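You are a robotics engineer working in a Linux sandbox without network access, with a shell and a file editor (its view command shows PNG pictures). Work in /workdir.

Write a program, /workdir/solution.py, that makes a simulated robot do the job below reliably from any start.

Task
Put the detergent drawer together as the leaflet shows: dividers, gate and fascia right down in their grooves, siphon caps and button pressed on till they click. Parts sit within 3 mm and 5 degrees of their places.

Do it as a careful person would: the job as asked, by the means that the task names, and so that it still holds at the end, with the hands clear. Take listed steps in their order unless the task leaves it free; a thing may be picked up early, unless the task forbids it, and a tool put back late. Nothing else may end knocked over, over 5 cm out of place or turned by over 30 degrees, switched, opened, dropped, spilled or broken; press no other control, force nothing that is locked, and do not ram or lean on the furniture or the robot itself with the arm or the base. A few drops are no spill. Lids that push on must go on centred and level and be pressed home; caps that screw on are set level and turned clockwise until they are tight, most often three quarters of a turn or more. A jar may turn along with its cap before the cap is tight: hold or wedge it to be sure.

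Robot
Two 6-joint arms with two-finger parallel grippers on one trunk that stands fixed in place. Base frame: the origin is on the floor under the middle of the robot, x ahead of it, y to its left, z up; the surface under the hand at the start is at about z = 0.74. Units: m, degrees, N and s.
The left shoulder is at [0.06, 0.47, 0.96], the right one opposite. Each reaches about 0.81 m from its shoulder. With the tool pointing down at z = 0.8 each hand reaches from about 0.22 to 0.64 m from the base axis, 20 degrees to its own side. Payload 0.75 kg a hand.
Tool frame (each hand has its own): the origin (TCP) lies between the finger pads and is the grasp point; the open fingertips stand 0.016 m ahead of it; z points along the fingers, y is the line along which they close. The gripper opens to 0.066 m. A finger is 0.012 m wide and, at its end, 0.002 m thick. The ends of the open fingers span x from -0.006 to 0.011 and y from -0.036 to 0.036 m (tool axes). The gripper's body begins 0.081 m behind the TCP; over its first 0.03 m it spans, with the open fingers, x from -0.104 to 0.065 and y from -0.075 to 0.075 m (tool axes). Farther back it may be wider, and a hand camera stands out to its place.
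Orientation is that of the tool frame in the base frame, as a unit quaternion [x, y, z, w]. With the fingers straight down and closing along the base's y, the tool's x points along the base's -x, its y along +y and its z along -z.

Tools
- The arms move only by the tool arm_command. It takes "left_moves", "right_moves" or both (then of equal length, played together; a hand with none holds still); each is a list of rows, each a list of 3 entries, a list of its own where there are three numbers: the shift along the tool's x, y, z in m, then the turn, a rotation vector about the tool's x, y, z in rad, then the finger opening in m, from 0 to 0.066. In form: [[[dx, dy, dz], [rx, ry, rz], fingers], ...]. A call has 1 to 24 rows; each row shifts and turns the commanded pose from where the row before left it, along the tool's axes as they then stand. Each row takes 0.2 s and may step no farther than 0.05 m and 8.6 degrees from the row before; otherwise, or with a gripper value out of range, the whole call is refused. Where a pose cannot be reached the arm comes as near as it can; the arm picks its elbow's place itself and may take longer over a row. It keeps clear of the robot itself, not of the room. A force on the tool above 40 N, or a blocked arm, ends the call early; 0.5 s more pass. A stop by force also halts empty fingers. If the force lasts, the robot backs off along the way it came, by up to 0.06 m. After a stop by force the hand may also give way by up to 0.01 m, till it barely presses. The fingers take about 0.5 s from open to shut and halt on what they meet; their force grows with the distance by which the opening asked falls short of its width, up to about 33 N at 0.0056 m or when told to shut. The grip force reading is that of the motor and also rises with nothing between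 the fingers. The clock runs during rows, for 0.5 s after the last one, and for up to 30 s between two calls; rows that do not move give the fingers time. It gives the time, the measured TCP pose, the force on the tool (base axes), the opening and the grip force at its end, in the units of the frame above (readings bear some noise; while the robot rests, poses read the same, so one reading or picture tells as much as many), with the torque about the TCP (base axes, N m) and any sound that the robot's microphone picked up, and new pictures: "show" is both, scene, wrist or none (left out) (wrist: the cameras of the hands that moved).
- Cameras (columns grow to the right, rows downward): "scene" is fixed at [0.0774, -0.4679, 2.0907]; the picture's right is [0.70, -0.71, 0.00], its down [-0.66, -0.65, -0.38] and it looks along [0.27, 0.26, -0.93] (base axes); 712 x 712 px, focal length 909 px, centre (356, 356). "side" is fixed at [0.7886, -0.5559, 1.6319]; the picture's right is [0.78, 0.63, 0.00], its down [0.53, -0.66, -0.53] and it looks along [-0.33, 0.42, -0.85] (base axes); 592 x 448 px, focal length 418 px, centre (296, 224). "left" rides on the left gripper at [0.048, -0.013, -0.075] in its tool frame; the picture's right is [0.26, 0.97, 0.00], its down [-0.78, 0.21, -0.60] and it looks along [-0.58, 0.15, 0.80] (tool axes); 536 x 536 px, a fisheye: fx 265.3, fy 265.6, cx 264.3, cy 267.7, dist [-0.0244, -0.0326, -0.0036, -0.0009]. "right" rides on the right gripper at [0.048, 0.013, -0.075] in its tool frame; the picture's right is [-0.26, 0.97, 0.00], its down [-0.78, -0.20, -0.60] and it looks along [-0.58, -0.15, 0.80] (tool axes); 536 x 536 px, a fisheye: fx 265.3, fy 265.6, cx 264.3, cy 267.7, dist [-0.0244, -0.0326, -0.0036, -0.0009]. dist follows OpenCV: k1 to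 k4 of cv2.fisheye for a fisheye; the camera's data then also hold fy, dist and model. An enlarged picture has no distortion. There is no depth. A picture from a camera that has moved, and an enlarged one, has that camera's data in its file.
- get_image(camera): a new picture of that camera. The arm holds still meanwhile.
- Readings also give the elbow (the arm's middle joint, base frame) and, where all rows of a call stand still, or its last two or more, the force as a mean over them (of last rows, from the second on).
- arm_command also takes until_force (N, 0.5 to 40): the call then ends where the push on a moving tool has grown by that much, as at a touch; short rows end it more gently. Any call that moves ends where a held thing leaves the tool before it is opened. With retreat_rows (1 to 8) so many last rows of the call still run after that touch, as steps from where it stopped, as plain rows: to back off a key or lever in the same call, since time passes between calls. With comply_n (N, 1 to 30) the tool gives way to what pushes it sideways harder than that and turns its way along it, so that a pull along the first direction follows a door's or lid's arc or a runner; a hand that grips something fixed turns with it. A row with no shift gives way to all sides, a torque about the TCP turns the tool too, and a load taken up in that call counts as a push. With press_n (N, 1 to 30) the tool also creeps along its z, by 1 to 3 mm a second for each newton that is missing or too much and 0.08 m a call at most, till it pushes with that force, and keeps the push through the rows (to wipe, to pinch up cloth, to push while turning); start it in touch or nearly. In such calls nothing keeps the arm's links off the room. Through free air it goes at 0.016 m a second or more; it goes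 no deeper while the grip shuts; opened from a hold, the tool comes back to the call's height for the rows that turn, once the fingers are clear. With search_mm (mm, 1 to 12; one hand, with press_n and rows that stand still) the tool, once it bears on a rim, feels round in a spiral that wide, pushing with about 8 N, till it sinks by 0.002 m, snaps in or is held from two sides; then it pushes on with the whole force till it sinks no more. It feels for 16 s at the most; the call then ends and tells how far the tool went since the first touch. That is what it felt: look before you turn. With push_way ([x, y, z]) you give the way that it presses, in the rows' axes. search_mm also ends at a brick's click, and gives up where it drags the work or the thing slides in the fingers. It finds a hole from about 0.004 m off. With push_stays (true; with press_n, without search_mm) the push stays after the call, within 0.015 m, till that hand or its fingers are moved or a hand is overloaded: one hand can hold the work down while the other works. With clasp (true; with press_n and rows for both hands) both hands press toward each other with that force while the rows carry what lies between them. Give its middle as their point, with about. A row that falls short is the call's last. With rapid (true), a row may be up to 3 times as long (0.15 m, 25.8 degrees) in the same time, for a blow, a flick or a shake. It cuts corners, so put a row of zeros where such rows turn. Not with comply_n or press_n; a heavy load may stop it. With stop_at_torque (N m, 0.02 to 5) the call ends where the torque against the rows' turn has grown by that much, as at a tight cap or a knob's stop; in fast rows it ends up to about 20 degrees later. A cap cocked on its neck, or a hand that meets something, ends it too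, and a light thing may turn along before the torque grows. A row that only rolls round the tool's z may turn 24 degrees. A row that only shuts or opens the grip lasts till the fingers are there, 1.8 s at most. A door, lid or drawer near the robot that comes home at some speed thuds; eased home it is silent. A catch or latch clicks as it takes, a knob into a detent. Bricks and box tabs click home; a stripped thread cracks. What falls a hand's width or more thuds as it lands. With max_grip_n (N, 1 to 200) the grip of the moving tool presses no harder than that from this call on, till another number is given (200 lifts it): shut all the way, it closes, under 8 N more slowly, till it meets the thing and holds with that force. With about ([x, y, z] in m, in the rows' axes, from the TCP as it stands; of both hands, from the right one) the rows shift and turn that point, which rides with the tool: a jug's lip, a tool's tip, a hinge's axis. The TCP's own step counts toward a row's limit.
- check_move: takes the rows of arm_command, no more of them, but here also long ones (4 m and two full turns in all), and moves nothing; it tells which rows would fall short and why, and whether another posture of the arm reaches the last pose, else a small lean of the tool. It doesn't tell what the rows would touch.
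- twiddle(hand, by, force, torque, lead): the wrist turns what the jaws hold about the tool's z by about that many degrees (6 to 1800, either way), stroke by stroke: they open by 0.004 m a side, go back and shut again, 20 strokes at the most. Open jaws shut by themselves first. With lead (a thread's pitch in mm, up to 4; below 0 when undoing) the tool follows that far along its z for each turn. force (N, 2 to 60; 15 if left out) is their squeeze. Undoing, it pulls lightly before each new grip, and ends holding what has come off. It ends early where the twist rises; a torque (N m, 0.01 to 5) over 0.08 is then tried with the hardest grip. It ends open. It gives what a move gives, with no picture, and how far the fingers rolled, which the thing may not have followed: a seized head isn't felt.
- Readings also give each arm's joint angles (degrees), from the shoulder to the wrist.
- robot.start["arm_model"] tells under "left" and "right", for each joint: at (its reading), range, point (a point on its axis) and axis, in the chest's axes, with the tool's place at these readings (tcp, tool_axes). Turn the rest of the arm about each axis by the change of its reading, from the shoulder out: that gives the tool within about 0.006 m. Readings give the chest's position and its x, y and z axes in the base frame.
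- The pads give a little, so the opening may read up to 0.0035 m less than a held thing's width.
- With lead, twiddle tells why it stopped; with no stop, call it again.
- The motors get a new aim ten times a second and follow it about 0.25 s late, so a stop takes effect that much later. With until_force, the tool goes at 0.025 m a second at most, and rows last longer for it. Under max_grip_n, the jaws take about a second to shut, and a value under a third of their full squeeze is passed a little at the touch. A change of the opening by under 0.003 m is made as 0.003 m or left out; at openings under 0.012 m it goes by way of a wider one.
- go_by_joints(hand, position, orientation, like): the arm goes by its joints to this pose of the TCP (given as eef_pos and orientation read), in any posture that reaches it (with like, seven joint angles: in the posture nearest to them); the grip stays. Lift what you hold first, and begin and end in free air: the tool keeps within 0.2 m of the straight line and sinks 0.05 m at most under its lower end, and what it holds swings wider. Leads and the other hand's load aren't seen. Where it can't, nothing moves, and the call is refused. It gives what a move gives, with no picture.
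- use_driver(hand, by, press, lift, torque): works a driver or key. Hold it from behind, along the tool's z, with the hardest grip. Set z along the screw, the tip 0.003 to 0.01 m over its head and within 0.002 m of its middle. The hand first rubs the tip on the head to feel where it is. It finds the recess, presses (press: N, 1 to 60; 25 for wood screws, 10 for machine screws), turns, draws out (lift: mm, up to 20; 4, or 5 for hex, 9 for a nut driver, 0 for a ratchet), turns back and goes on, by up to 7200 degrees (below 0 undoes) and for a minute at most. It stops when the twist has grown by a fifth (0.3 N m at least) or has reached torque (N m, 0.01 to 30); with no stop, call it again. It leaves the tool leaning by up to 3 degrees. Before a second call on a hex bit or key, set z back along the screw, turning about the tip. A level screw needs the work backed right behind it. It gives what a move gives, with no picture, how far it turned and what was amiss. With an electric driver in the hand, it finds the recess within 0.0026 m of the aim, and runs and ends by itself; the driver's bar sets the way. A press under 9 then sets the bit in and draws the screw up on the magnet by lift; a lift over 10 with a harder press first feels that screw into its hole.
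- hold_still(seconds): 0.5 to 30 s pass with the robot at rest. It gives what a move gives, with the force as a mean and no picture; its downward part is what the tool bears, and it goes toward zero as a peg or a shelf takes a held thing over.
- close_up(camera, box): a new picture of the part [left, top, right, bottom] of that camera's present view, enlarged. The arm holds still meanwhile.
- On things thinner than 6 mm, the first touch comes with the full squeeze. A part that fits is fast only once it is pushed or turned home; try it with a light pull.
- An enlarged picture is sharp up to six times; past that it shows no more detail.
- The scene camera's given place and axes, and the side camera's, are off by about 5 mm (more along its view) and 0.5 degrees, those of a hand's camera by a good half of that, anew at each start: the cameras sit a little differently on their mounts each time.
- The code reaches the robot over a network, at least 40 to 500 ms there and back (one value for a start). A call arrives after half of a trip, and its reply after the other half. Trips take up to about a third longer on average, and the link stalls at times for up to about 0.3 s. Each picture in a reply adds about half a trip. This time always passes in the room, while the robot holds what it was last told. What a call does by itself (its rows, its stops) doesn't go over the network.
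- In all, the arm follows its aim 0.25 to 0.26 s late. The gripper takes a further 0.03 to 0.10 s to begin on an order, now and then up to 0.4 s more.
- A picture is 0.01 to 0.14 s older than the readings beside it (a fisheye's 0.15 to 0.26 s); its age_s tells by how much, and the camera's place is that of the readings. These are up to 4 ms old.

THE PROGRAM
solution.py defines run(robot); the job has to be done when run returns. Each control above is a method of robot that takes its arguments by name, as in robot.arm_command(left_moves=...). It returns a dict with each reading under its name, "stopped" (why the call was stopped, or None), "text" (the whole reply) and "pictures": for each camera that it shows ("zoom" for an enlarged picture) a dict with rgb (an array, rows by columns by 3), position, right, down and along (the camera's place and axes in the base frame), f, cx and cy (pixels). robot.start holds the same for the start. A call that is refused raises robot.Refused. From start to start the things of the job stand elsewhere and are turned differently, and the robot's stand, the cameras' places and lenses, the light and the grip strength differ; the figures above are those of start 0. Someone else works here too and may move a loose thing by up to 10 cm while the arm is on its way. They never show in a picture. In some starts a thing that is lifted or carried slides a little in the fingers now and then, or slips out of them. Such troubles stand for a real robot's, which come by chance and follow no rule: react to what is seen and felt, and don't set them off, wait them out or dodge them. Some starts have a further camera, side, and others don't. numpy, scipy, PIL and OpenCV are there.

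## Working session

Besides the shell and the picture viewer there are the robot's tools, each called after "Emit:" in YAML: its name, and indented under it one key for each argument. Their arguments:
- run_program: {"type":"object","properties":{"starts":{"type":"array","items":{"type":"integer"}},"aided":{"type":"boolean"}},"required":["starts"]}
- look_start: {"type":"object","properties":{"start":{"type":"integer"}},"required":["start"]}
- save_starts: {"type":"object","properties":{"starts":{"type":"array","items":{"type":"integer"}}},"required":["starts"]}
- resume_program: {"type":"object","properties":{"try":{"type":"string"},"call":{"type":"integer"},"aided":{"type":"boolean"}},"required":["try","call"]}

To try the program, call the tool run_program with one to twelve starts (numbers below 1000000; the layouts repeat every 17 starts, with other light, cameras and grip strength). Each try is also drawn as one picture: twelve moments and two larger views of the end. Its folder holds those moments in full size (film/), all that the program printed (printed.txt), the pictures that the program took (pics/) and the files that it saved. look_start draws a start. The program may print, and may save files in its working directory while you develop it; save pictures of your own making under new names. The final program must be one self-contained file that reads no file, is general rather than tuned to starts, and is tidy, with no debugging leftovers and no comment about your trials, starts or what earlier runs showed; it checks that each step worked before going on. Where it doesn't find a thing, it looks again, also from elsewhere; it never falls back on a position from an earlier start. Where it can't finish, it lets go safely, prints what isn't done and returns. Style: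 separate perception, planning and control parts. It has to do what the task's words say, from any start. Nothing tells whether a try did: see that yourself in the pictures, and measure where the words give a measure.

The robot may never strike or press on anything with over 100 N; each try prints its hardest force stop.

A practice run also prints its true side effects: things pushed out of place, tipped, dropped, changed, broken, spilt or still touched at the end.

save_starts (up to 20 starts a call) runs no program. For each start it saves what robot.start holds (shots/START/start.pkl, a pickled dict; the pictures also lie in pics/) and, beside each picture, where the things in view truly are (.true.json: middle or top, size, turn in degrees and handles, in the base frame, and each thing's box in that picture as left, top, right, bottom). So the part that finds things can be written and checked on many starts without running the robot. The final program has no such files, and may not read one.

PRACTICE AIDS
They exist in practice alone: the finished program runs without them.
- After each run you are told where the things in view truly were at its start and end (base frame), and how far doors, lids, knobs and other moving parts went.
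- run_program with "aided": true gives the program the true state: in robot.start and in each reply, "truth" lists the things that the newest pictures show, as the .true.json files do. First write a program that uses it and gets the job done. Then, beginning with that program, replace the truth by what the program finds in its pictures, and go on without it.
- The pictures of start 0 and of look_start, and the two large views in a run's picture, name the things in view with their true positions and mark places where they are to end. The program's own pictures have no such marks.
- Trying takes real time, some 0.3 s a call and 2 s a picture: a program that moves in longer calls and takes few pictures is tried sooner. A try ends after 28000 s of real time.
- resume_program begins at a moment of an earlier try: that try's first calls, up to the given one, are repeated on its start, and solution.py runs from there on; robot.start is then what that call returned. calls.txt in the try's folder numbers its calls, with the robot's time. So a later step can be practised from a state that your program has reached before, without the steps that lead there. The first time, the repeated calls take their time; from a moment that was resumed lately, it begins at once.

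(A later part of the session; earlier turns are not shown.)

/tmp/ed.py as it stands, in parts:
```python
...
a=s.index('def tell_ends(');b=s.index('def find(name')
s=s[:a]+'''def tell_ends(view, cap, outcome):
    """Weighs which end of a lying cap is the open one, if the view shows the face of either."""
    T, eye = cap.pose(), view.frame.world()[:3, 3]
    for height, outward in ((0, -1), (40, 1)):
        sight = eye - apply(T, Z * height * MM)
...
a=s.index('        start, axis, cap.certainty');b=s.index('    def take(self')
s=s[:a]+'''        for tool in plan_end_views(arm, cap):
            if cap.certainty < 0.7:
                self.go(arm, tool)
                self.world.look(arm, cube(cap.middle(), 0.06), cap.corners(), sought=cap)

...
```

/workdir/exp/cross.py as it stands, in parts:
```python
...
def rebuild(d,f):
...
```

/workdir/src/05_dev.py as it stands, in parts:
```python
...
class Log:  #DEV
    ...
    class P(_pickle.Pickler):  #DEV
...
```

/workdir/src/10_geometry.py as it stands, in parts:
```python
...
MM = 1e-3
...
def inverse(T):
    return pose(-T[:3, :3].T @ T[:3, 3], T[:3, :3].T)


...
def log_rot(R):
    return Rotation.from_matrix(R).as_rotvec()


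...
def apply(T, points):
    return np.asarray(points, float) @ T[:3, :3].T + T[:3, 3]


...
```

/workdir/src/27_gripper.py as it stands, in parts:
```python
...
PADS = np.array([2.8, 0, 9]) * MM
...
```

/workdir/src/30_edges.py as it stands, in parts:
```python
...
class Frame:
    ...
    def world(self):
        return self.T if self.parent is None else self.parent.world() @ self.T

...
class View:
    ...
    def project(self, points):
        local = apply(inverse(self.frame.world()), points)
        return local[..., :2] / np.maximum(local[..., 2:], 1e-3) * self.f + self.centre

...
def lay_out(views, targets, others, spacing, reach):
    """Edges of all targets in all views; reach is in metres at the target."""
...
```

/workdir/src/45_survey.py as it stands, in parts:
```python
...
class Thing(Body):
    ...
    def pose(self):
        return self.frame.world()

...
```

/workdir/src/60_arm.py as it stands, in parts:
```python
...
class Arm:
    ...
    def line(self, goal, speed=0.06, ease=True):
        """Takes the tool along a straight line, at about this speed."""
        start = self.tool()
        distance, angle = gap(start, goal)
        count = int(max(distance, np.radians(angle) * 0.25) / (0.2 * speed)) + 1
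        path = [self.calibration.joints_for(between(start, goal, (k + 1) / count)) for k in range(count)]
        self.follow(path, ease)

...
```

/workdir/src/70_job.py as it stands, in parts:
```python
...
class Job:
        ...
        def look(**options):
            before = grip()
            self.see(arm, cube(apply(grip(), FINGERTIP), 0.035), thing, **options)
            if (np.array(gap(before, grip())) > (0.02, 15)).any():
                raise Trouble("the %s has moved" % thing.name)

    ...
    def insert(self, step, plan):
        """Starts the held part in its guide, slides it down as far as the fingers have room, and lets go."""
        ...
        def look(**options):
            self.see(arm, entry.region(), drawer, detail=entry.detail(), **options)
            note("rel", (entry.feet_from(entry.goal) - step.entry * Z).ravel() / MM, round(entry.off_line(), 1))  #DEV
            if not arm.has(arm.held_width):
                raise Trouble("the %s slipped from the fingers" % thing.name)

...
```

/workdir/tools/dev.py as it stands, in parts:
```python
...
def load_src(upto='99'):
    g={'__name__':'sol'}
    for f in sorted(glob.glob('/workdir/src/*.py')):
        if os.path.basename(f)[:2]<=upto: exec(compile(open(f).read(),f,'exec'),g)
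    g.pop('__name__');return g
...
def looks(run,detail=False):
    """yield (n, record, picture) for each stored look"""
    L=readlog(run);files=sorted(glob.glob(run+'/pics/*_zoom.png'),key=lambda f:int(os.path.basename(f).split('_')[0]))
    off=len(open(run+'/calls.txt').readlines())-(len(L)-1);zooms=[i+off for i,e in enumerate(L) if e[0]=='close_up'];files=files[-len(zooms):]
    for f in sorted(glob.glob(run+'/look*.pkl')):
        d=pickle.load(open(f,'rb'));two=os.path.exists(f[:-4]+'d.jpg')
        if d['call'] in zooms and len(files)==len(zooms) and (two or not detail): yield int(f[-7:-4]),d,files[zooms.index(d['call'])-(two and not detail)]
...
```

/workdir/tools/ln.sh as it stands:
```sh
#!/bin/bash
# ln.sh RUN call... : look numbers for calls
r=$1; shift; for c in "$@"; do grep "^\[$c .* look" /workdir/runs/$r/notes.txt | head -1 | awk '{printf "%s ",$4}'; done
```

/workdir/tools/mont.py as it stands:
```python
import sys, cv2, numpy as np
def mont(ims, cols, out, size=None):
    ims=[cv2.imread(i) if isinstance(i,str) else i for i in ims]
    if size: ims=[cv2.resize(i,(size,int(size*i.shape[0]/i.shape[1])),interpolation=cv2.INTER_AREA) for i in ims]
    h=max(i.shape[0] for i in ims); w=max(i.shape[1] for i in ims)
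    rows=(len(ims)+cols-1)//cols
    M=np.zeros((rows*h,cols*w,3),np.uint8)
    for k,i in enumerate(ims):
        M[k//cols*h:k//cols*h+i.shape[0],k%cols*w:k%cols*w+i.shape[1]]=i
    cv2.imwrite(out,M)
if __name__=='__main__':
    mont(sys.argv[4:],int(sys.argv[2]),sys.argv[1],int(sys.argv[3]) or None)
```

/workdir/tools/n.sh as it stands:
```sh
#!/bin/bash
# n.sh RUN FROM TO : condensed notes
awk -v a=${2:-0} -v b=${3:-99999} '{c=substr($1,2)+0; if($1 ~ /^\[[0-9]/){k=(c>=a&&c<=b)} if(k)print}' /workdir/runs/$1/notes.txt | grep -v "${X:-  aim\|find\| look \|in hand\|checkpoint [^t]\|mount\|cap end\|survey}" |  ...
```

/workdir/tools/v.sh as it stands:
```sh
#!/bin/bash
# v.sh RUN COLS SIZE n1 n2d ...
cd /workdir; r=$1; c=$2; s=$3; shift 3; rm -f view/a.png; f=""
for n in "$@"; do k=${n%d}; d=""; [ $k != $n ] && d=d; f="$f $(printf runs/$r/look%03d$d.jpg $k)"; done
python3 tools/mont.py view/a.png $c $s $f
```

View /workdir/view/a.png

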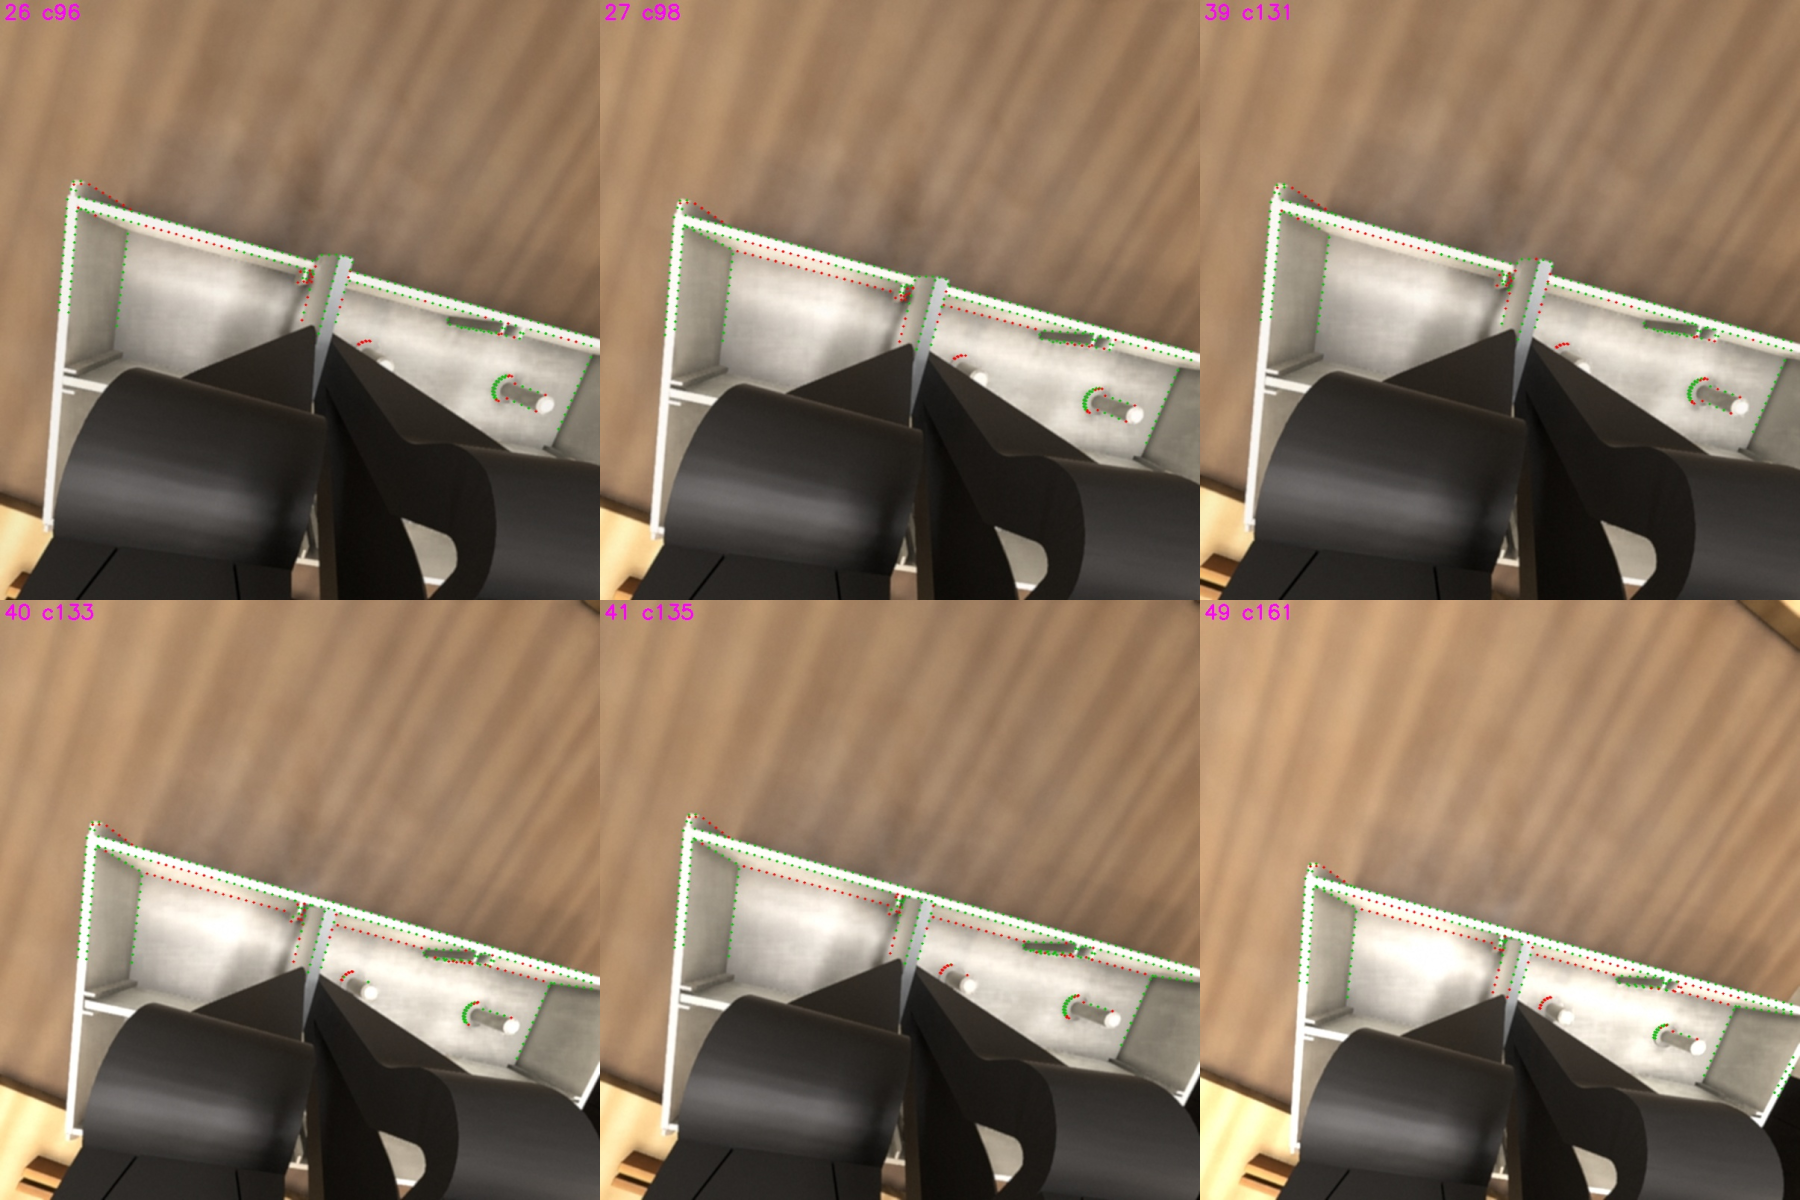

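```bash
cd /workdir; cat > exp/zoom.py <<'E'
import sys;sys.path.insert(0,'tools');sys.path.insert(0,'exp')
from cross import *
# zoom.py RUN half_mm look...  : crops round both feet of the held thing, raw and with model edges
run='runs/'+sys.argv[1];half=float(sys.argv[2]);ns=[int(a) for a in sys.argv[3:]];tiles=[]
for n,d,f in looks(run):
    if n not in ns: continue
    tool,v,th,D=rebuild(d,f);H=[t for t in th if t.held][0]
    c=H.kind.corners;low=c[c[:,2]<c[:,2].min()+1e-4];P=apply(H.pose(),low);px=v.project(P)
    p=px[np.argmin(px[:,1])];s=v.f/norm(P.mean(0)-v.frame.world()[:3,3])*half*MM;k=200/s
    M=np.array([[k,0,200-k*p[0]],[0,k,200-k*p[1]]]);im=cv2.warpAffine(v.rgb[:,:,::-1],M,(400,400),flags=cv2.INTER_CUBIC);im2=im.copy()
    for g in lay_out([v],th,[],2,0.001):
        for q in g.pixels: cv2.circle(im2,tuple(int(a) for a in (M@np.r_[q,1])*16),20,(0,0,255) if g.body is H else (0,180,0),-1,cv2.LINE_AA,4)
    cv2.putText(im,str(n),(5,25),0,0.8,(255,0,255),2);tiles.append(np.vstack([im,im2]))
cv2.imwrite('view/a.png',np.hstack(tiles))
E
rm -f view/a.png; python3 exp/zoom.py 034_start4 22 27 39 40 49; W=140 tools/n.sh 034_start4 317 404 | grep -v "lengthwise\| rel " | head -30
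```

```text
[348 610s] TROUBLE the short divider does not enter its guide
[348 610s] checkpoint trouble
[364 624s] next short divider None -inf best -inf
[364 624s] TROUBLE there is no way to get the short divider to its place
[364 624s] checkpoint trouble
[373 624s] next short divider None -inf best -inf
[373 624s] TROUBLE there is no way to get the short divider to its place
[373 624s] checkpoint trouble
[382 624s] set down at [0.32 0.25 0.75] [0. 0. 1.]
```

View /workdir/view/a.png

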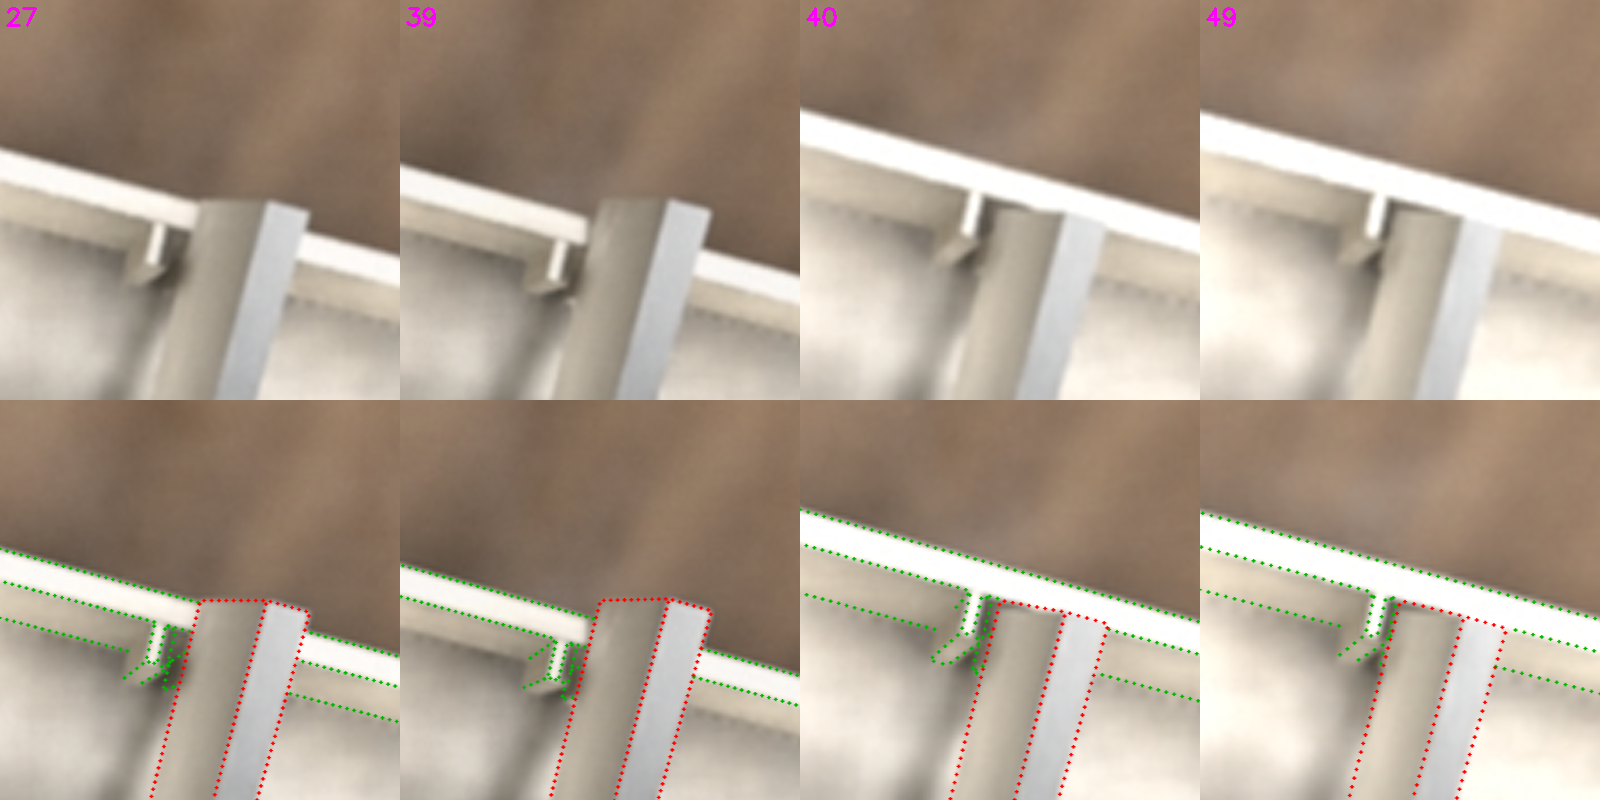

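```bash
cd /workdir; cat > exp/slides.py <<'E'
import sys;sys.path.insert(0,'tools')
from dev import *
globals().update(load_src('47'))
for run in sorted(glob.glob('runs/03[0-9]_*')):
    prev=None;k=0
    for f in sorted(glob.glob(run+'/look*.pkl')):
        d=pickle.load(open(f,'rb'));H=[t for t in d['things'] if t[2] and t[0]!='drawer']
        if not H: prev=None;k=0;continue
        name,T=H[0][:2];h=inverse(d['tool'])@T;k+=1
        if prev is not None and k<=3:
            D=h@inverse(prev);s=apply(D,PADS)-PADS;r=np.degrees(log_rot(D[:3,:3]))
            if norm(s)>0.0017 or norm(r)>4: print(run[5:],f[-7:-4],name[:6],k,'tool',(s/MM).round(1),'world',(d['tool'][:3,:3]@s/MM).round(1),'rot',r.round(1),'lean',np.degrees(np.arccos(-d['tool'][2,2])).round(),'g',(-d['tool'][2,:3]).round(2))
        prev=h
E
python3 exp/slides.py | head -50
```

```text
030_start17 062 cap 2 tool [ 1.  -0.2  2.1] world [ 0.   1.  -2.1] rot [-1.1 -2.1  0.9] lean 51.0 g [ 0.78 -0.04  0.63]
030_start19 151 fascia 2 tool [-1.6 -0.1  5.5] world [-0.2  0.2 -5.7] rot [ 0.6 -0.6 -0.3] lean 13.0 g [-0.22  0.    0.98]
031_start1 053 cap 2 tool [1.2 0.  0. ] world [-0.7  0.1 -1. ] rot [ 0.4 -6.2 -0.5] lean 52.0 g [0.79 0.   0.62]
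031_start1 054 cap 3 tool [-1.2 -0.   0. ] world [ 0.8 -0.1  0.8] rot [-0.2  5.5  0.5] lean 46.0 g [ 0.71 -0.01  0.7 ]
031_start5 078 cap 2 tool [2.5 0.1 1.5] world [ 0.  -0.6 -2.9] rot [-0.2 -4.3 -0. ] lean 49.0 g [ 0.75 -0.01  0.66]
031_start8 124 button 2 tool [-1.5  0.1  1.3] world [-0.2  2.   0.4] rot [-0.2 -1.3  0.1] lean 52.0 g [0.79 0.01 0.62]
031_start8 125 button 3 tool [-0.6 -0.2  1.6] world [ 0.1  1.6 -0.6] rot [-0.5  0.9 -0.3] lean 51.0 g [ 0.77 -0.01  0.64]
033_start8 143 fascia 2 tool [0.6 0.2 1.6] world [-1.   0.2 -1.4] rot [ 1.1 -0.9  0.5] lean 16.0 g [-0.27  0.02  0.96]
034_start14 102 button 2 tool [ 0.5 -0.2  1.9] world [-0.5  0.3 -1.9] rot [-1.  -6.9 -0.5] lean 4.0 g [-0.07 -0.02  1.  ]
034_start7 079 cap 2 tool [ 1.1 -0.1  2.7] world [ 1.4 -0.2 -2.5] rot [-0.1  0.2  0.1] lean 52.0 g [ 0.78 -0.01  0.62]
034_start9 110 button 2 tool [ 0.5  0.6 -1.9] world [ 0.  -1.9  0.8] rot [ 0.6  0.3 -0.2] lean 49.0 g [0.76 0.02 0.65]
```

```bash
cd /workdir; cat > exp/same.py <<'E'
import sys;sys.path.insert(0,'tools');sys.path.insert(0,'exp')
from cross import *
# same.py RUN look...  : the same patch of the camera's field in several looks
run='runs/'+sys.argv[1];ns=[int(a) for a in sys.argv[2:]];tiles=[];ref=None
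for n,d,f in looks(run):
    if n not in ns: continue
    tool,v,th,D=rebuild(d,f);H=[t for t in th if t.held][0]
    if ref is None:
        c=apply(inverse(v.frame.world()),apply(tool.T,(-14,0,20)*np.array(MM)));ref=c[:2]/c[2]
    g=np.stack(np.meshgrid(np.linspace(-.13,.13,300),np.linspace(-.22,.22,508)),-1)+ref
    px=(g*v.f+v.centre).astype(np.float32);im=cv2.remap(v.rgb[:,:,::-1],px[...,0],px[...,1],cv2.INTER_CUBIC);im2=im.copy()
    for e in lay_out([v],[H],th,2,0.001):
        for q in ((e.pixels-v.centre)/v.f-ref+(.13,.22))*299/.26: cv2.circle(im2,tuple(int(a) for a in q*16),14,(0,0,255),-1,cv2.LINE_AA,4)
    print(n,(inverse(tool.T)@H.pose())[:3,3]/MM,(inverse(tool.T)@H.pose())[:3,2],d['width'],v.f)
    for y in range(0,508,50): cv2.line(im,(0,y),(15,y),(255,0,0));cv2.line(im,(285,y),(300,y),(255,0,0))
    cv2.putText(im,str(n),(5,25),0,0.8,(255,0,255),2);tiles.append(np.vstack([im,im2]))
cv2.imwrite('view/a.png',np.hstack(tiles))
E
rm -f view/a.png; grep " look " runs/034_start4/notes.txt | awk '{c=substr($1,2)+0; if(c>275&&c<292)print}' | cut -c1-60; python3 exp/same.py 034_start4 23 24 26 $(tools/ln.sh 034_start4 281 284 288)
```

```text
[276 489s] look 78 [ 0.16  0.02 -0.04 -0.1   0.09 -0.11] div
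[281 495s] look 79 [-0.1   0.99 -0.07  0.62 -0.06  0.1 ] dra
[284 503s] look 80 [ 0.2  -0.28 -0.51 -0.08  0.09  0.02] dra
[286 506s] look 81 [ 0.13  0.33  0.08  0.08 -0.28  0.03] dra
[288 509s] look 82 [-0.16  0.03  0.22 -0.03 -0.03 -0.  ] dra
[290 512s] look 83 [ 0.06 -0.   -0.15  0.06 -0.01  0.01] dra
23 [-7.13  0.04 39.81] [ 0.27 -0.   -0.96] 0.0019 237.2
24 [-7.84 -0.47 40.31] [ 0.26 -0.01 -0.96] 0.0019 468.3
26 [-7.91 -0.46 40.54] [ 0.26 -0.01 -0.96] 0.0019 342.0
79 [-1.98  0.01 40.17] [ 0.12 -0.   -0.99] 0.0019 236.8
80 [-1.98  0.   39.99] [ 0.12 -0.01 -0.99] 0.0019 457.7
82 [-2.14  0.05 39.97] [ 0.12 -0.01 -0.99] 0.0019 314.9
```

View /workdir/view/a.png

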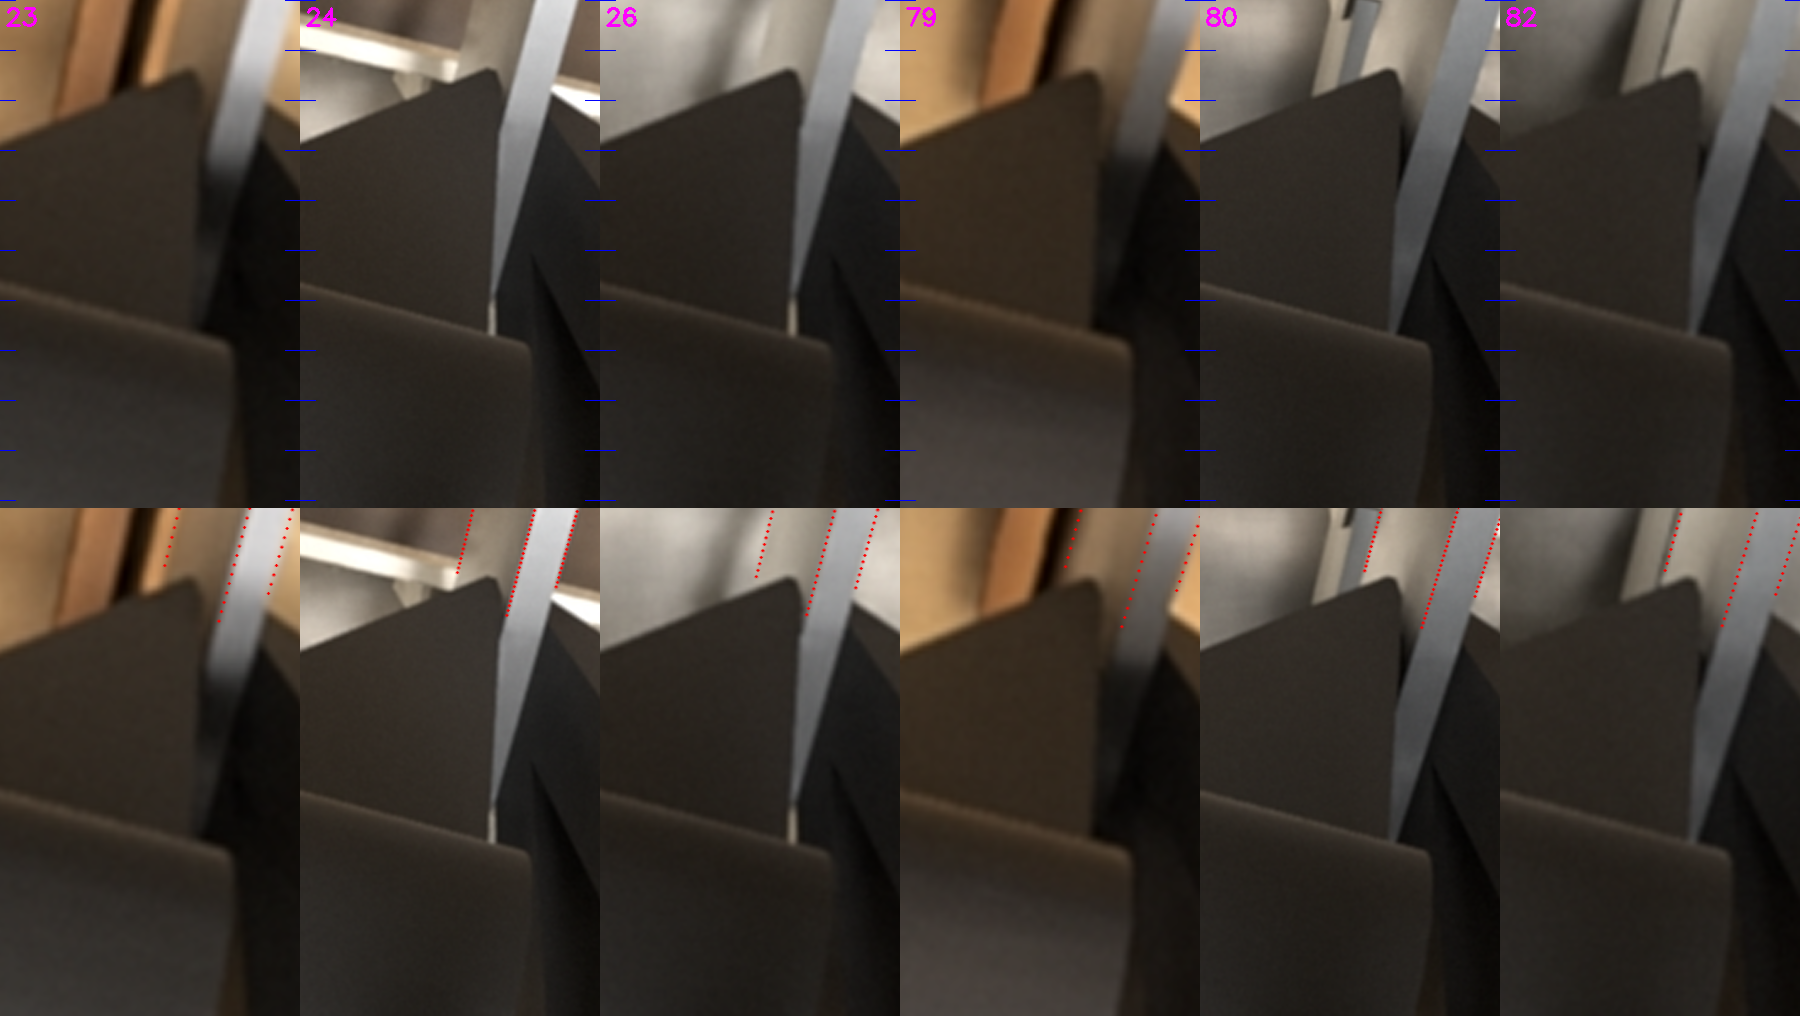

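```bash
cd /workdir; for s in 14 3 7 9 2; do echo "== $s"; grep -B3 TROUBLE runs/034_start$s/notes.txt | grep -v "  aim\|^--\|^ \|Traceback\|^numpy\|^$" | sed 's/  */ /g' | cut -c1-150; done | head -80
```

```text
== 14
[375 754s] look 103 [-0.32 -0.79 -0.04 -0.05 -0.03 -0.11] drawe:0.56 sipho:0.79 gate:0.35 butto:0.61 long :0.60
[375 754s] next button -3.0 -3.0 best -2.7
[379 765s] look 104 [-0.78 -0.07 -0.18 -0.45 0.09 0.06] drawe:0.58 sipho:0.68 cover:0.79 butto:0.27 long :0.46
[379 765s] TROUBLE the button is not where it was
[478 943s] TROUBLE SVD did not converge
[492 966s] TROUBLE SVD did not converge
[511 992s] TROUBLE SVD did not converge
[530 1018s] TROUBLE SVD did not converge
[720 1335s] rel [-0.3 -2.09 -7.34 -0.71 -2.35 0.81] 9.7
[723 1338s] look 169 [-0.02 0.05 0.26 -0.03 -0.12 -0.03] drawe:0.65 cover:0.51 gate:0.54 long :0.35 fasci:0.71
[723 1338s] rel [ -0.25 -1.81 -10.24 -0.5 -2.26 0.4 ] 11.2
[725 1344s] TROUBLE the fascia does not enter its guide
== 3
[162 344s] checkpoint hover
[163 344s] in hand [0. 0. 0. 0. 0. 0.]
[163 344s] look 44 [ 0.05 0.1 -0.03 -0.02 0. -0.01] gate:0.71
[163 344s] TROUBLE the drawer is not where it was
[183 384s] rel [-1.36 -0.51 -3.42 -1.69 -0.28 1.45] 2.8
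[186 390s] in hand [0. 0. 0. 0. 0. 0.]
[186 390s] look 49 [-0.07 -0.04 -0.03 0.01 -0.02 -0.01] drawe:0.03 gate:0.70
[186 390s] TROUBLE the drawer is not where it was
[202 424s] checkpoint hover
[203 424s] in hand [0. 0. 0. 0. 0. 0.]
[203 424s] look 50 [ 0.03 0.08 -0.01 -0.02 -0.01 0. ] gate:0.70
[203 424s] TROUBLE the drawer is not where it was
[220 460s] TROUBLE SVD did not converge
[326 678s] TROUBLE the fingers do not get to the cap
[374 781s] TROUBLE the fingers do not get to the cap
[585 1205s] gripped [-0.2 0.9 -0.33] 0.0113
[588 1207s] in hand [0. 0. 0. 0. 0. 0.]
[588 1207s] look 135 [0.39 0.69 0.34 0.05 0.09 0.1 ] divid:0.84 fasci:0.75
[588 1207s] TROUBLE the left arm cannot go that way
== 7
[173 312s] rel [-0.83 0.06 -5.91 -0.14 0.28 -1.17] 2.1
[176 317s] in hand [0. 0. 0. 0. 0. 0.]
[176 317s] look 53 [ 0.12 0.08 -0.19 -0.13 -0.22 -0.11] drawe:0.04 sipho:0.78 cover:0.80 gate:0.71 cap:0.09
[176 317s] TROUBLE the drawer is not where it was
[234 435s] take cap right -9.41 lean 37.0 [10.43 0. 33.47] 0.016 0.013000000000000001
[238 441s] look 69 [-0.11 0.74 -0.33 0.47 0.1 -0.16] sipho:0.79 cover:0.00 cap:0.58 cap:0.00 butto:0.56
[238 441s] cap end 0 0.16 0.73 0.75 1.0 2.0
[238 441s] TROUBLE the cap is not where it was
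[410 727s] checkpoint done cover
[410 727s] next button -6.4 -6.0 best -5.9
[413 734s] look 117 [ 0.62 -1.28 -0.99 -0.03 -0.1 -0.1 ] drawe:0.42 sipho:0.72 cover:0.72 butto:0.27
[413 734s] TROUBLE the button is not where it was
[545 904s] rel [-5.56 3.03 0.83 -5.56 3.03 0.83] 3.9
[548 907s] look 152 [ 0.09 0.01 0.03 0.09 -0.02 0.08] drawe:0.54 long :0.57 cover:0.74 butto:0.34 fasci:0.54
[548 907s] rel [-6.38 3.79 0.82 -6.38 3.79 0.82] 5.0
[550 912s] TROUBLE the button does not enter its guide
== 9
[29 58s] look 3 [-0.77 0.77 -0.14 0.38 1.05 0.33] sipho:0.72 cover:0.60 long :0.48
[31 62s] gripped [ 0.13 -1.05 0.55] 0.0064
[32 63s] TROUBLE the fingers missed the long divider
[269 523s] cap end 40 0.36 0.6 0.32 1.0 -1.0
[269 523s] take cap right -1.0 lean 2.0 [11. -0. 26.2] 0.016 0.013000000000000001
[274 535s] look 73 [ 0.89 -0.2 -0.57 0.22 0.22 -0.03] sipho:0.85 cover:0.64 cap:0.24
[274 535s] TROUBLE the cap is not where it was
== 2
[204 382s] in hand [0. 0. 0. 0. 0. 0.]
[204 382s] look 63 [-0.11 -0.11 0.23 -0.03 -0.06 0.1 ] drawe:0.67 sipho:0.72 cover:0.48 gate:0.65 long :0.52 short:0.58 short:0.53
[204 382s] rel [ 0.92 -4.73 -3.96 0.99 -4.48 1.15] 0.9
[206 388s] TROUBLE the gate does not enter its guide
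```

```bash
cd /workdir; rm -f view/a.png; python3 tools/mont.py view/a.png 4 480 runs/034_start14/look104.jpg runs/034_start3/look044.jpg runs/034_start3/look049.jpg runs/034_start7/look053.jpg runs/034_start7/look069.jpg runs/034_start7/look117.jpg runs/034_start9/look003.jpg runs/034_start9/look073.jpg; grep -A14 Traceback runs/034_start14/notes.txt | grep "File" | head -8 | cut -c1-100
```

```text
  File "solution.py", line 2715, in persist
  File "solution.py", line 2739, in <lambda>
  File "solution.py", line 2730, in carry_out
  File "solution.py", line 2652, in do
  File "solution.py", line 2499, in set_down
  File "solution.py", line 2715, in persist
  File "solution.py", line 2739, in <lambda>
  File "solution.py", line 2730, in carry_out
```

View /workdir/view/a.png

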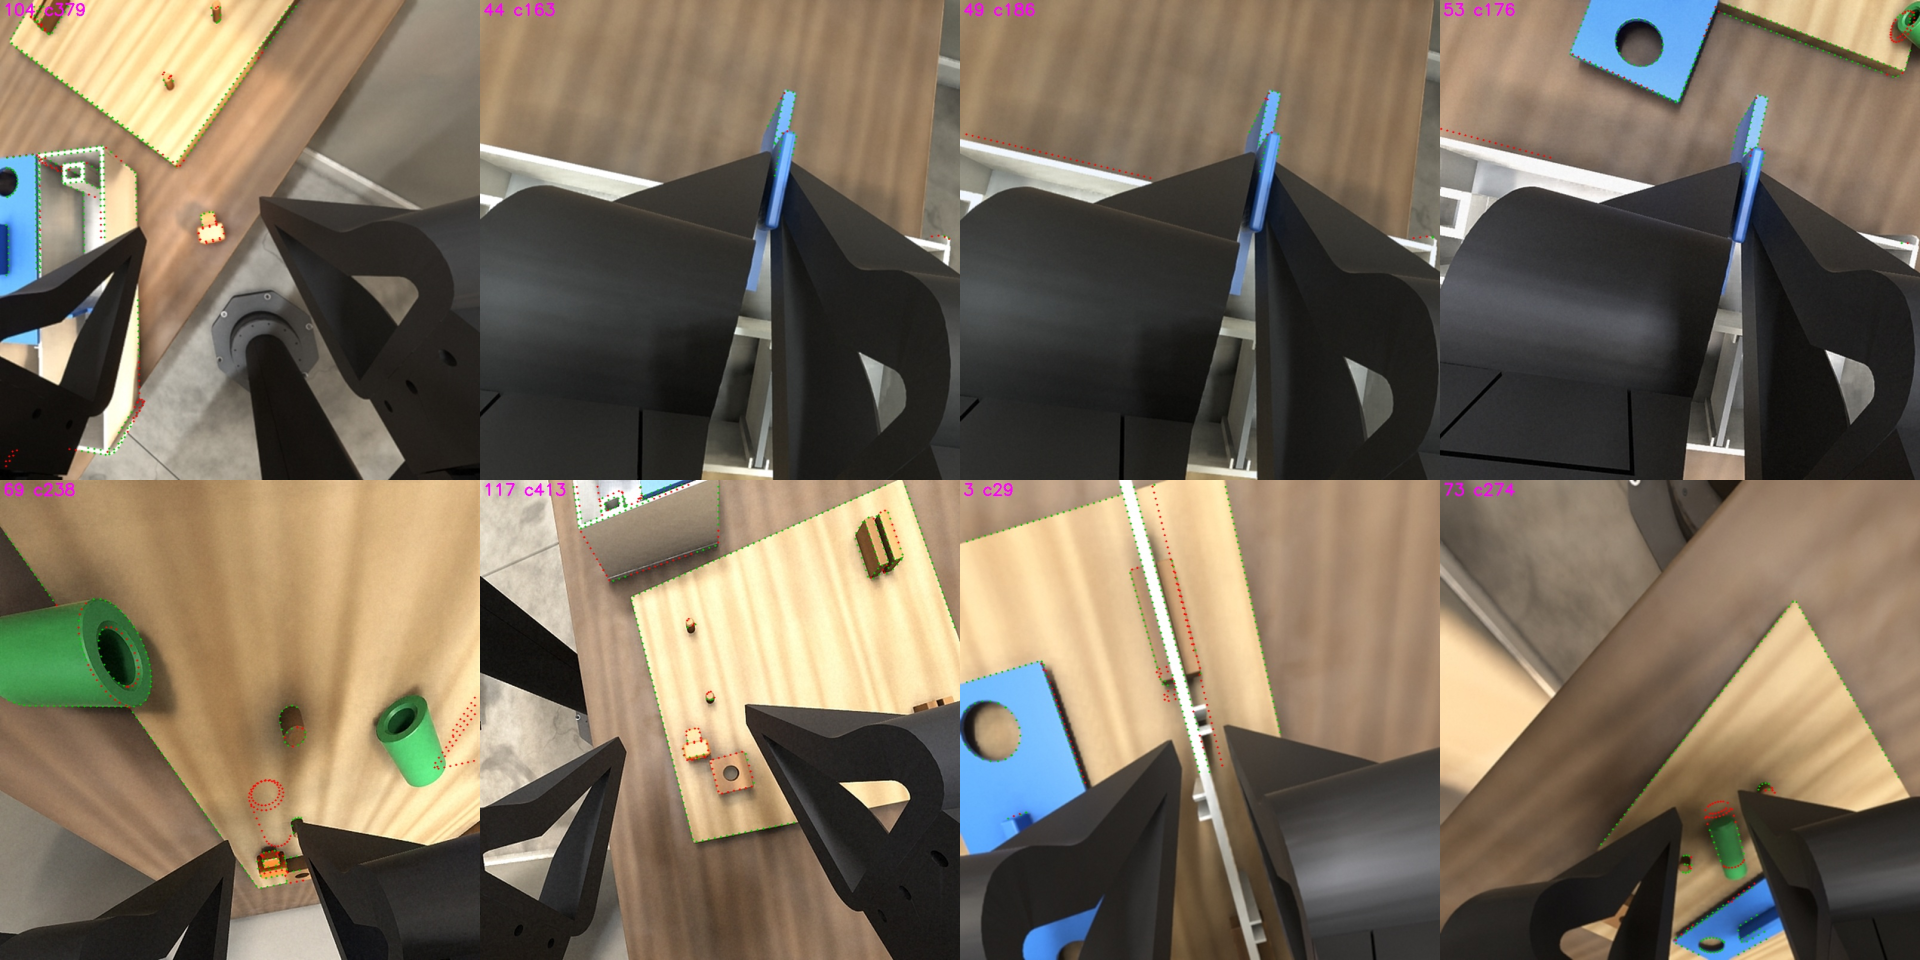

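```bash
cd /workdir; W=120 tools/n.sh 034_start14 540 725 | grep -v lengthw | awk '/rel/{ if ($NF+0>=0) {print}; next} {print}' | grep -v "rel \[[^]]* [23][0-9]\.[0-9]* *\]" | head -42; tools/v.sh 034_start14 3 600 167 167d 169d
```

```text
[541 1027s] next fascia None -inf best -inf
[541 1027s] set down at [0.47 0.3 0.74] [0. 0. 1.]
[550 1051s] next fascia None -inf best -1.5
[555 1068s] slide to [ 0.46 -0.12] -25.346 4
[555 1068s] take drawer right -1.71 lean 0.0 [-72.2 -56.5 46. ] 0.003 0.013
[562 1081s] gripped [-0.23 0.26 0.77] 0.002
[567 1090s] slid to [ 0.46 -0.12] -26.507
[567 1090s] next fascia -2.1 -2.1 best -1.5
[572 1104s] take fascia left -2.15 lean 23.0 [-6. 6.03 69.24] 0.012 0.013
[581 1120s] gripped [ 0.18 0.08 -0.29] 0.011
[590 1133s] rel [-8.39 -8.09 4.06 -7.11 -8.43 13.24] 4.7
[594 1139s] rel [-4.47 -5.06 2.6 -2.96 -5.34 10.88] 1.0
[597 1143s] rel [-1.17 -3.1 -8.74 0.17 -3.72 3.76] 6.6
[604 1154s] rel [-5.99 -9.53 3.8 -4.2 -9.73 10.67] 3.8
[612 1169s] rel [-4.91 -7.94 3.54 -3.38 -8.18 11.29] 1.5
[615 1173s] rel [-1.51 -4.17 -6.92 -0.2 -4.4 0.57] 5.0
[618 1176s] rel [ 0.1 -4.24 -8.97 -0.29 -4.53 -0.37] 5.9
[625 1187s] rel [-7.44 -5.78 9.03 -5.42 -6.09 17.59] 1.3
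[634 1203s] rel [-5.3 -2.73 3.44 -3.58 -2.93 10.32] 1.8
[642 1218s] rel [-4.08 -3.17 2.4 -1.93 -3.48 10.89] 0.8
[645 1222s] rel [ -0.87 -4.12 -10.29 -0.28 -4.53 -0.08] 11.6
[648 1225s] rel [ -0.62 -3.8 -12.37 -0.49 -4.39 -0.22] 12.8
[662 1247s] rel [-5.08 -4.85 2.73 -3.77 -4.99 8.58] 3.4
[669 1260s] rel [-3.9 -5.17 4.45 -1.8 -5.46 12.75] 1.7
[672 1264s] rel [ -0.29 -4.18 -10.23 -0.72 -4.54 -0.8 ] 9.2
[675 1267s] rel [ -0.29 -4.06 -11.63 -0.75 -4.52 -0.86] 10.1
[682 1277s] rel [ -6.22 -11.43 8.02 -4.2 -11.75 16.77] 0.9
[687 1285s] rel [-4.86 -9.55 4.81 -3.52 -9.79 12.48] 1.1
[690 1290s] rel [ -0.45 -3.83 -10.18 -0.82 -4.25 0.13] 5.5
[693 1293s] rel [ -0.45 -3.44 -13.26 -0.67 -4.19 0.49] 5.7
[700 1303s] rel [-7.39 -2.54 5.82 -5.61 -2.92 15.46] 1.5
[703 1307s] rel [-5.04 -1.94 2.62 -3.39 -2.14 9.41] 2.8
[707 1312s] rel [-4.85 -1.88 1.06 -3.11 -2.22 10.19] 2.5
[717 1331s] rel [-4.26 -1.81 3.84 -3.45 -2.03 11.29] 1.2
[720 1335s] rel [-0.3 -2.09 -7.34 -0.71 -2.35 0.81] 9.7
[723 1338s] rel [ -0.25 -1.81 -10.24 -0.5 -2.26 0.4 ] 11.2
[725 1344s] TROUBLE the fascia does not enter its guide
[725 1344s] checkpoint trouble
```

View /workdir/view/a.png

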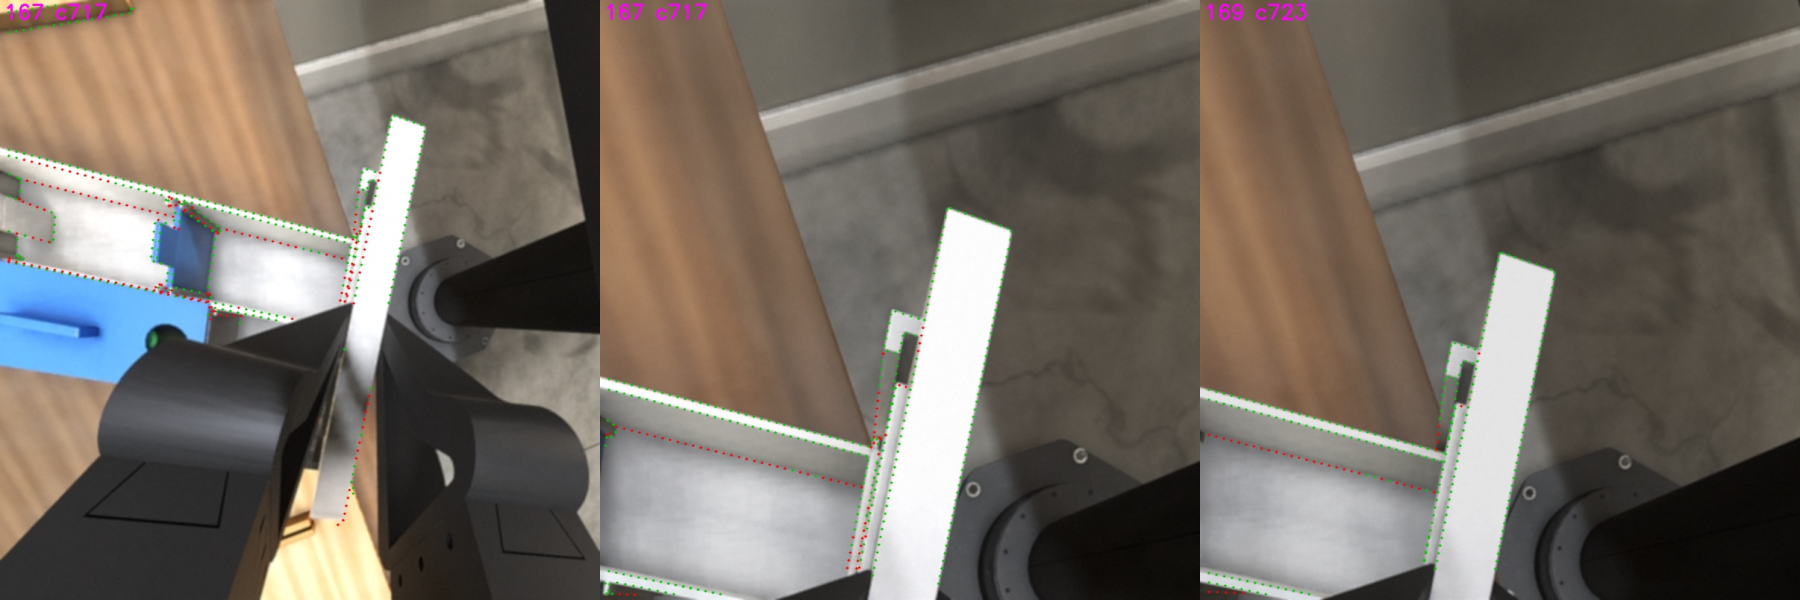

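```bash
cd /workdir; W=120 tools/n.sh 034_start7 413 640 | grep -v lengthw | sed -E 's/(rel \[ *[^ ]+ [^ ]+ [^ ]+) [^]]*\]/\1]/' | grep -v "rel \[[^]]* [23][0-9]\.[0-9]*\]" | head -60 | paste - - | cut -c1-200; tools/v.sh 034_start7 4 480 $(tools/ln.sh 034_start7 545)d 152d 150d 150
```

```text
[413 734s] TROUBLE the button is not where it was	[413 734s] checkpoint trouble
[425 746s] next button -6.3 -5.9 best -5.9	[429 765s] take button right -6.22 lean 36.0 [-16.03 0. 26.99] 0.022 0.008
[436 775s] gripped [ 0.28 0.05 -0.02] 0.020	[446 790s] rel [-0.46 1.11 9.25] 1.6
[449 794s] rel [0.23 0.16 1.89] 0.3	[452 796s] rel [-0.78 0.99 0.5] 1.4
[455 799s] rel [-1.39 1.15 0.54] 2.0	[462 807s] rel [2.52 0.25 8.5] 1.1
[466 812s] rel [ 2.58 -0.26 3.08] 1.2	[469 815s] rel [ 3.39 -0.19 -0.91] 2.4
[472 817s] rel [ 3.15 -0.15 -0.93] 2.0	[479 826s] rel [-1.85 0.07 9.38] 0.2
[483 831s] rel [-1.34 -0.37 2.71] 0.7	[486 834s] rel [-2.92 1.26 0.9] 1.7
[489 837s] rel [-3.02 1.25 0.87] 1.8	[496 845s] rel [-0.5 -1.37 8.2] 2.0
[502 854s] rel [-0.14 0.21 2.51] 0.3	[505 857s] rel [-0.5 1.15 0.55] 1.6
[508 859s] rel [-0.93 1.14 0.72] 1.6	[515 868s] rel [ 3.11 -0.37 9.38] 0.5
[521 877s] rel [ 4.48 -0.95 2.17] 1.4	[525 882s] rel [3.19 0.61 3.5] 1.3
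[528 885s] rel [ 2.93 0.08 -0.71] 0.8	[531 888s] rel [ 3.22 0.07 -0.81] 0.5
[538 896s] rel [-3.57 -1. 8.44] 1.9	[542 902s] rel [-3.68 0.41 2.78] 0.3
[545 904s] rel [-5.56 3.03 0.83] 3.9	[548 907s] rel [-6.38 3.79 0.82] 5.0
[550 912s] TROUBLE the button does not enter its guide	[550 912s] checkpoint trouble
[565 920s] next button -2.8 -2.8 best -2.8	[571 940s] rel [0.52 1.25 8.64] 1.8
[574 944s] rel [-0.42 0.45 3.2] 0.6	[577 947s] rel [-2.34 1.77 0.76] 3.3
[580 949s] rel [-2.89 2.18 0.74] 4.1	[587 958s] rel [ 1.47 -1.24 8.4] 1.7
[590 962s] rel [1.69 0.19 3.74] 0.3	[593 964s] rel [ 3.34 -0.39 -5.57] 2.3
[593 964s] down 0.002	[596 967s] rel [ 3.44 -0.71 -9.79] 2.4
[599 971s] off seat button 0.34 [-0.13 0.06 1.7 ] 1.892	[602 979s] off seat button 0.32 [ 0.08 -0.08 0.13] 0.176
[606 988s] SOUND ['heard: snap']	[606 988s] pressed 9 0.0 [ 1.14 0.99 -4.63] [ 0.11 -0.22 10.52]
[610 992s] off seat button 0.38 [ 0.21 -0.25 1.05] 1.176	[610 992s] next fascia -2.0 -2.0 best -1.4
[614 1004s] take fascia left -2.28 lean 9.0 [-6. 3.95 70.56] 0.012 0.013	[621 1014s] gripped [-0.15 0.26 -0.15] 0.011
[630 1025s] rel [-6.36 -8.86 5.04] 3.2	[633 1028s] rel [-4.55 -5.6 2.53] 1.0
[636 1032s] rel [ 1. 0.46 -13.25] 6.2	[636 1032s] down 0.000
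[639 1037s] rel [ -0.57 0.26 -46.92] 38.7	tools/v.sh: line 4: [: !=: unary operator expected
[ WARN:0@0.010] global loadsave.cpp:275 findDecoder imread_('runs/034_start7/look000.jpg'): can't open/read file: check file path/integrity
Traceback (most recent call last):
  File "/workdir/tools/mont.py", line 12, in <module>
    mont(sys.argv[4:],int(sys.argv[2]),sys.argv[1],int(sys.argv[3]) or None)
    ~~~~^^^^^^^^^^^^^^^^^^^^^^^^^^^^^^^^^^^^^^^^^^^^^^^^^^^^^^^^^^^^^^^^^^^^
  File "/workdir/tools/mont.py", line 4, in mont
    if size: ims=[cv2.resize(i,(size,int(size*i.shape[0]/i.shape[1])),interpolation=cv2.INTER_AREA) for i in ims]
                                              ^^^^^^^
AttributeError: 'NoneType' object has no attribute 'shape'
```

View /workdir/view/a.png

```text
The path /workdir/view/a.png does not exist. Please provide a valid path.
```

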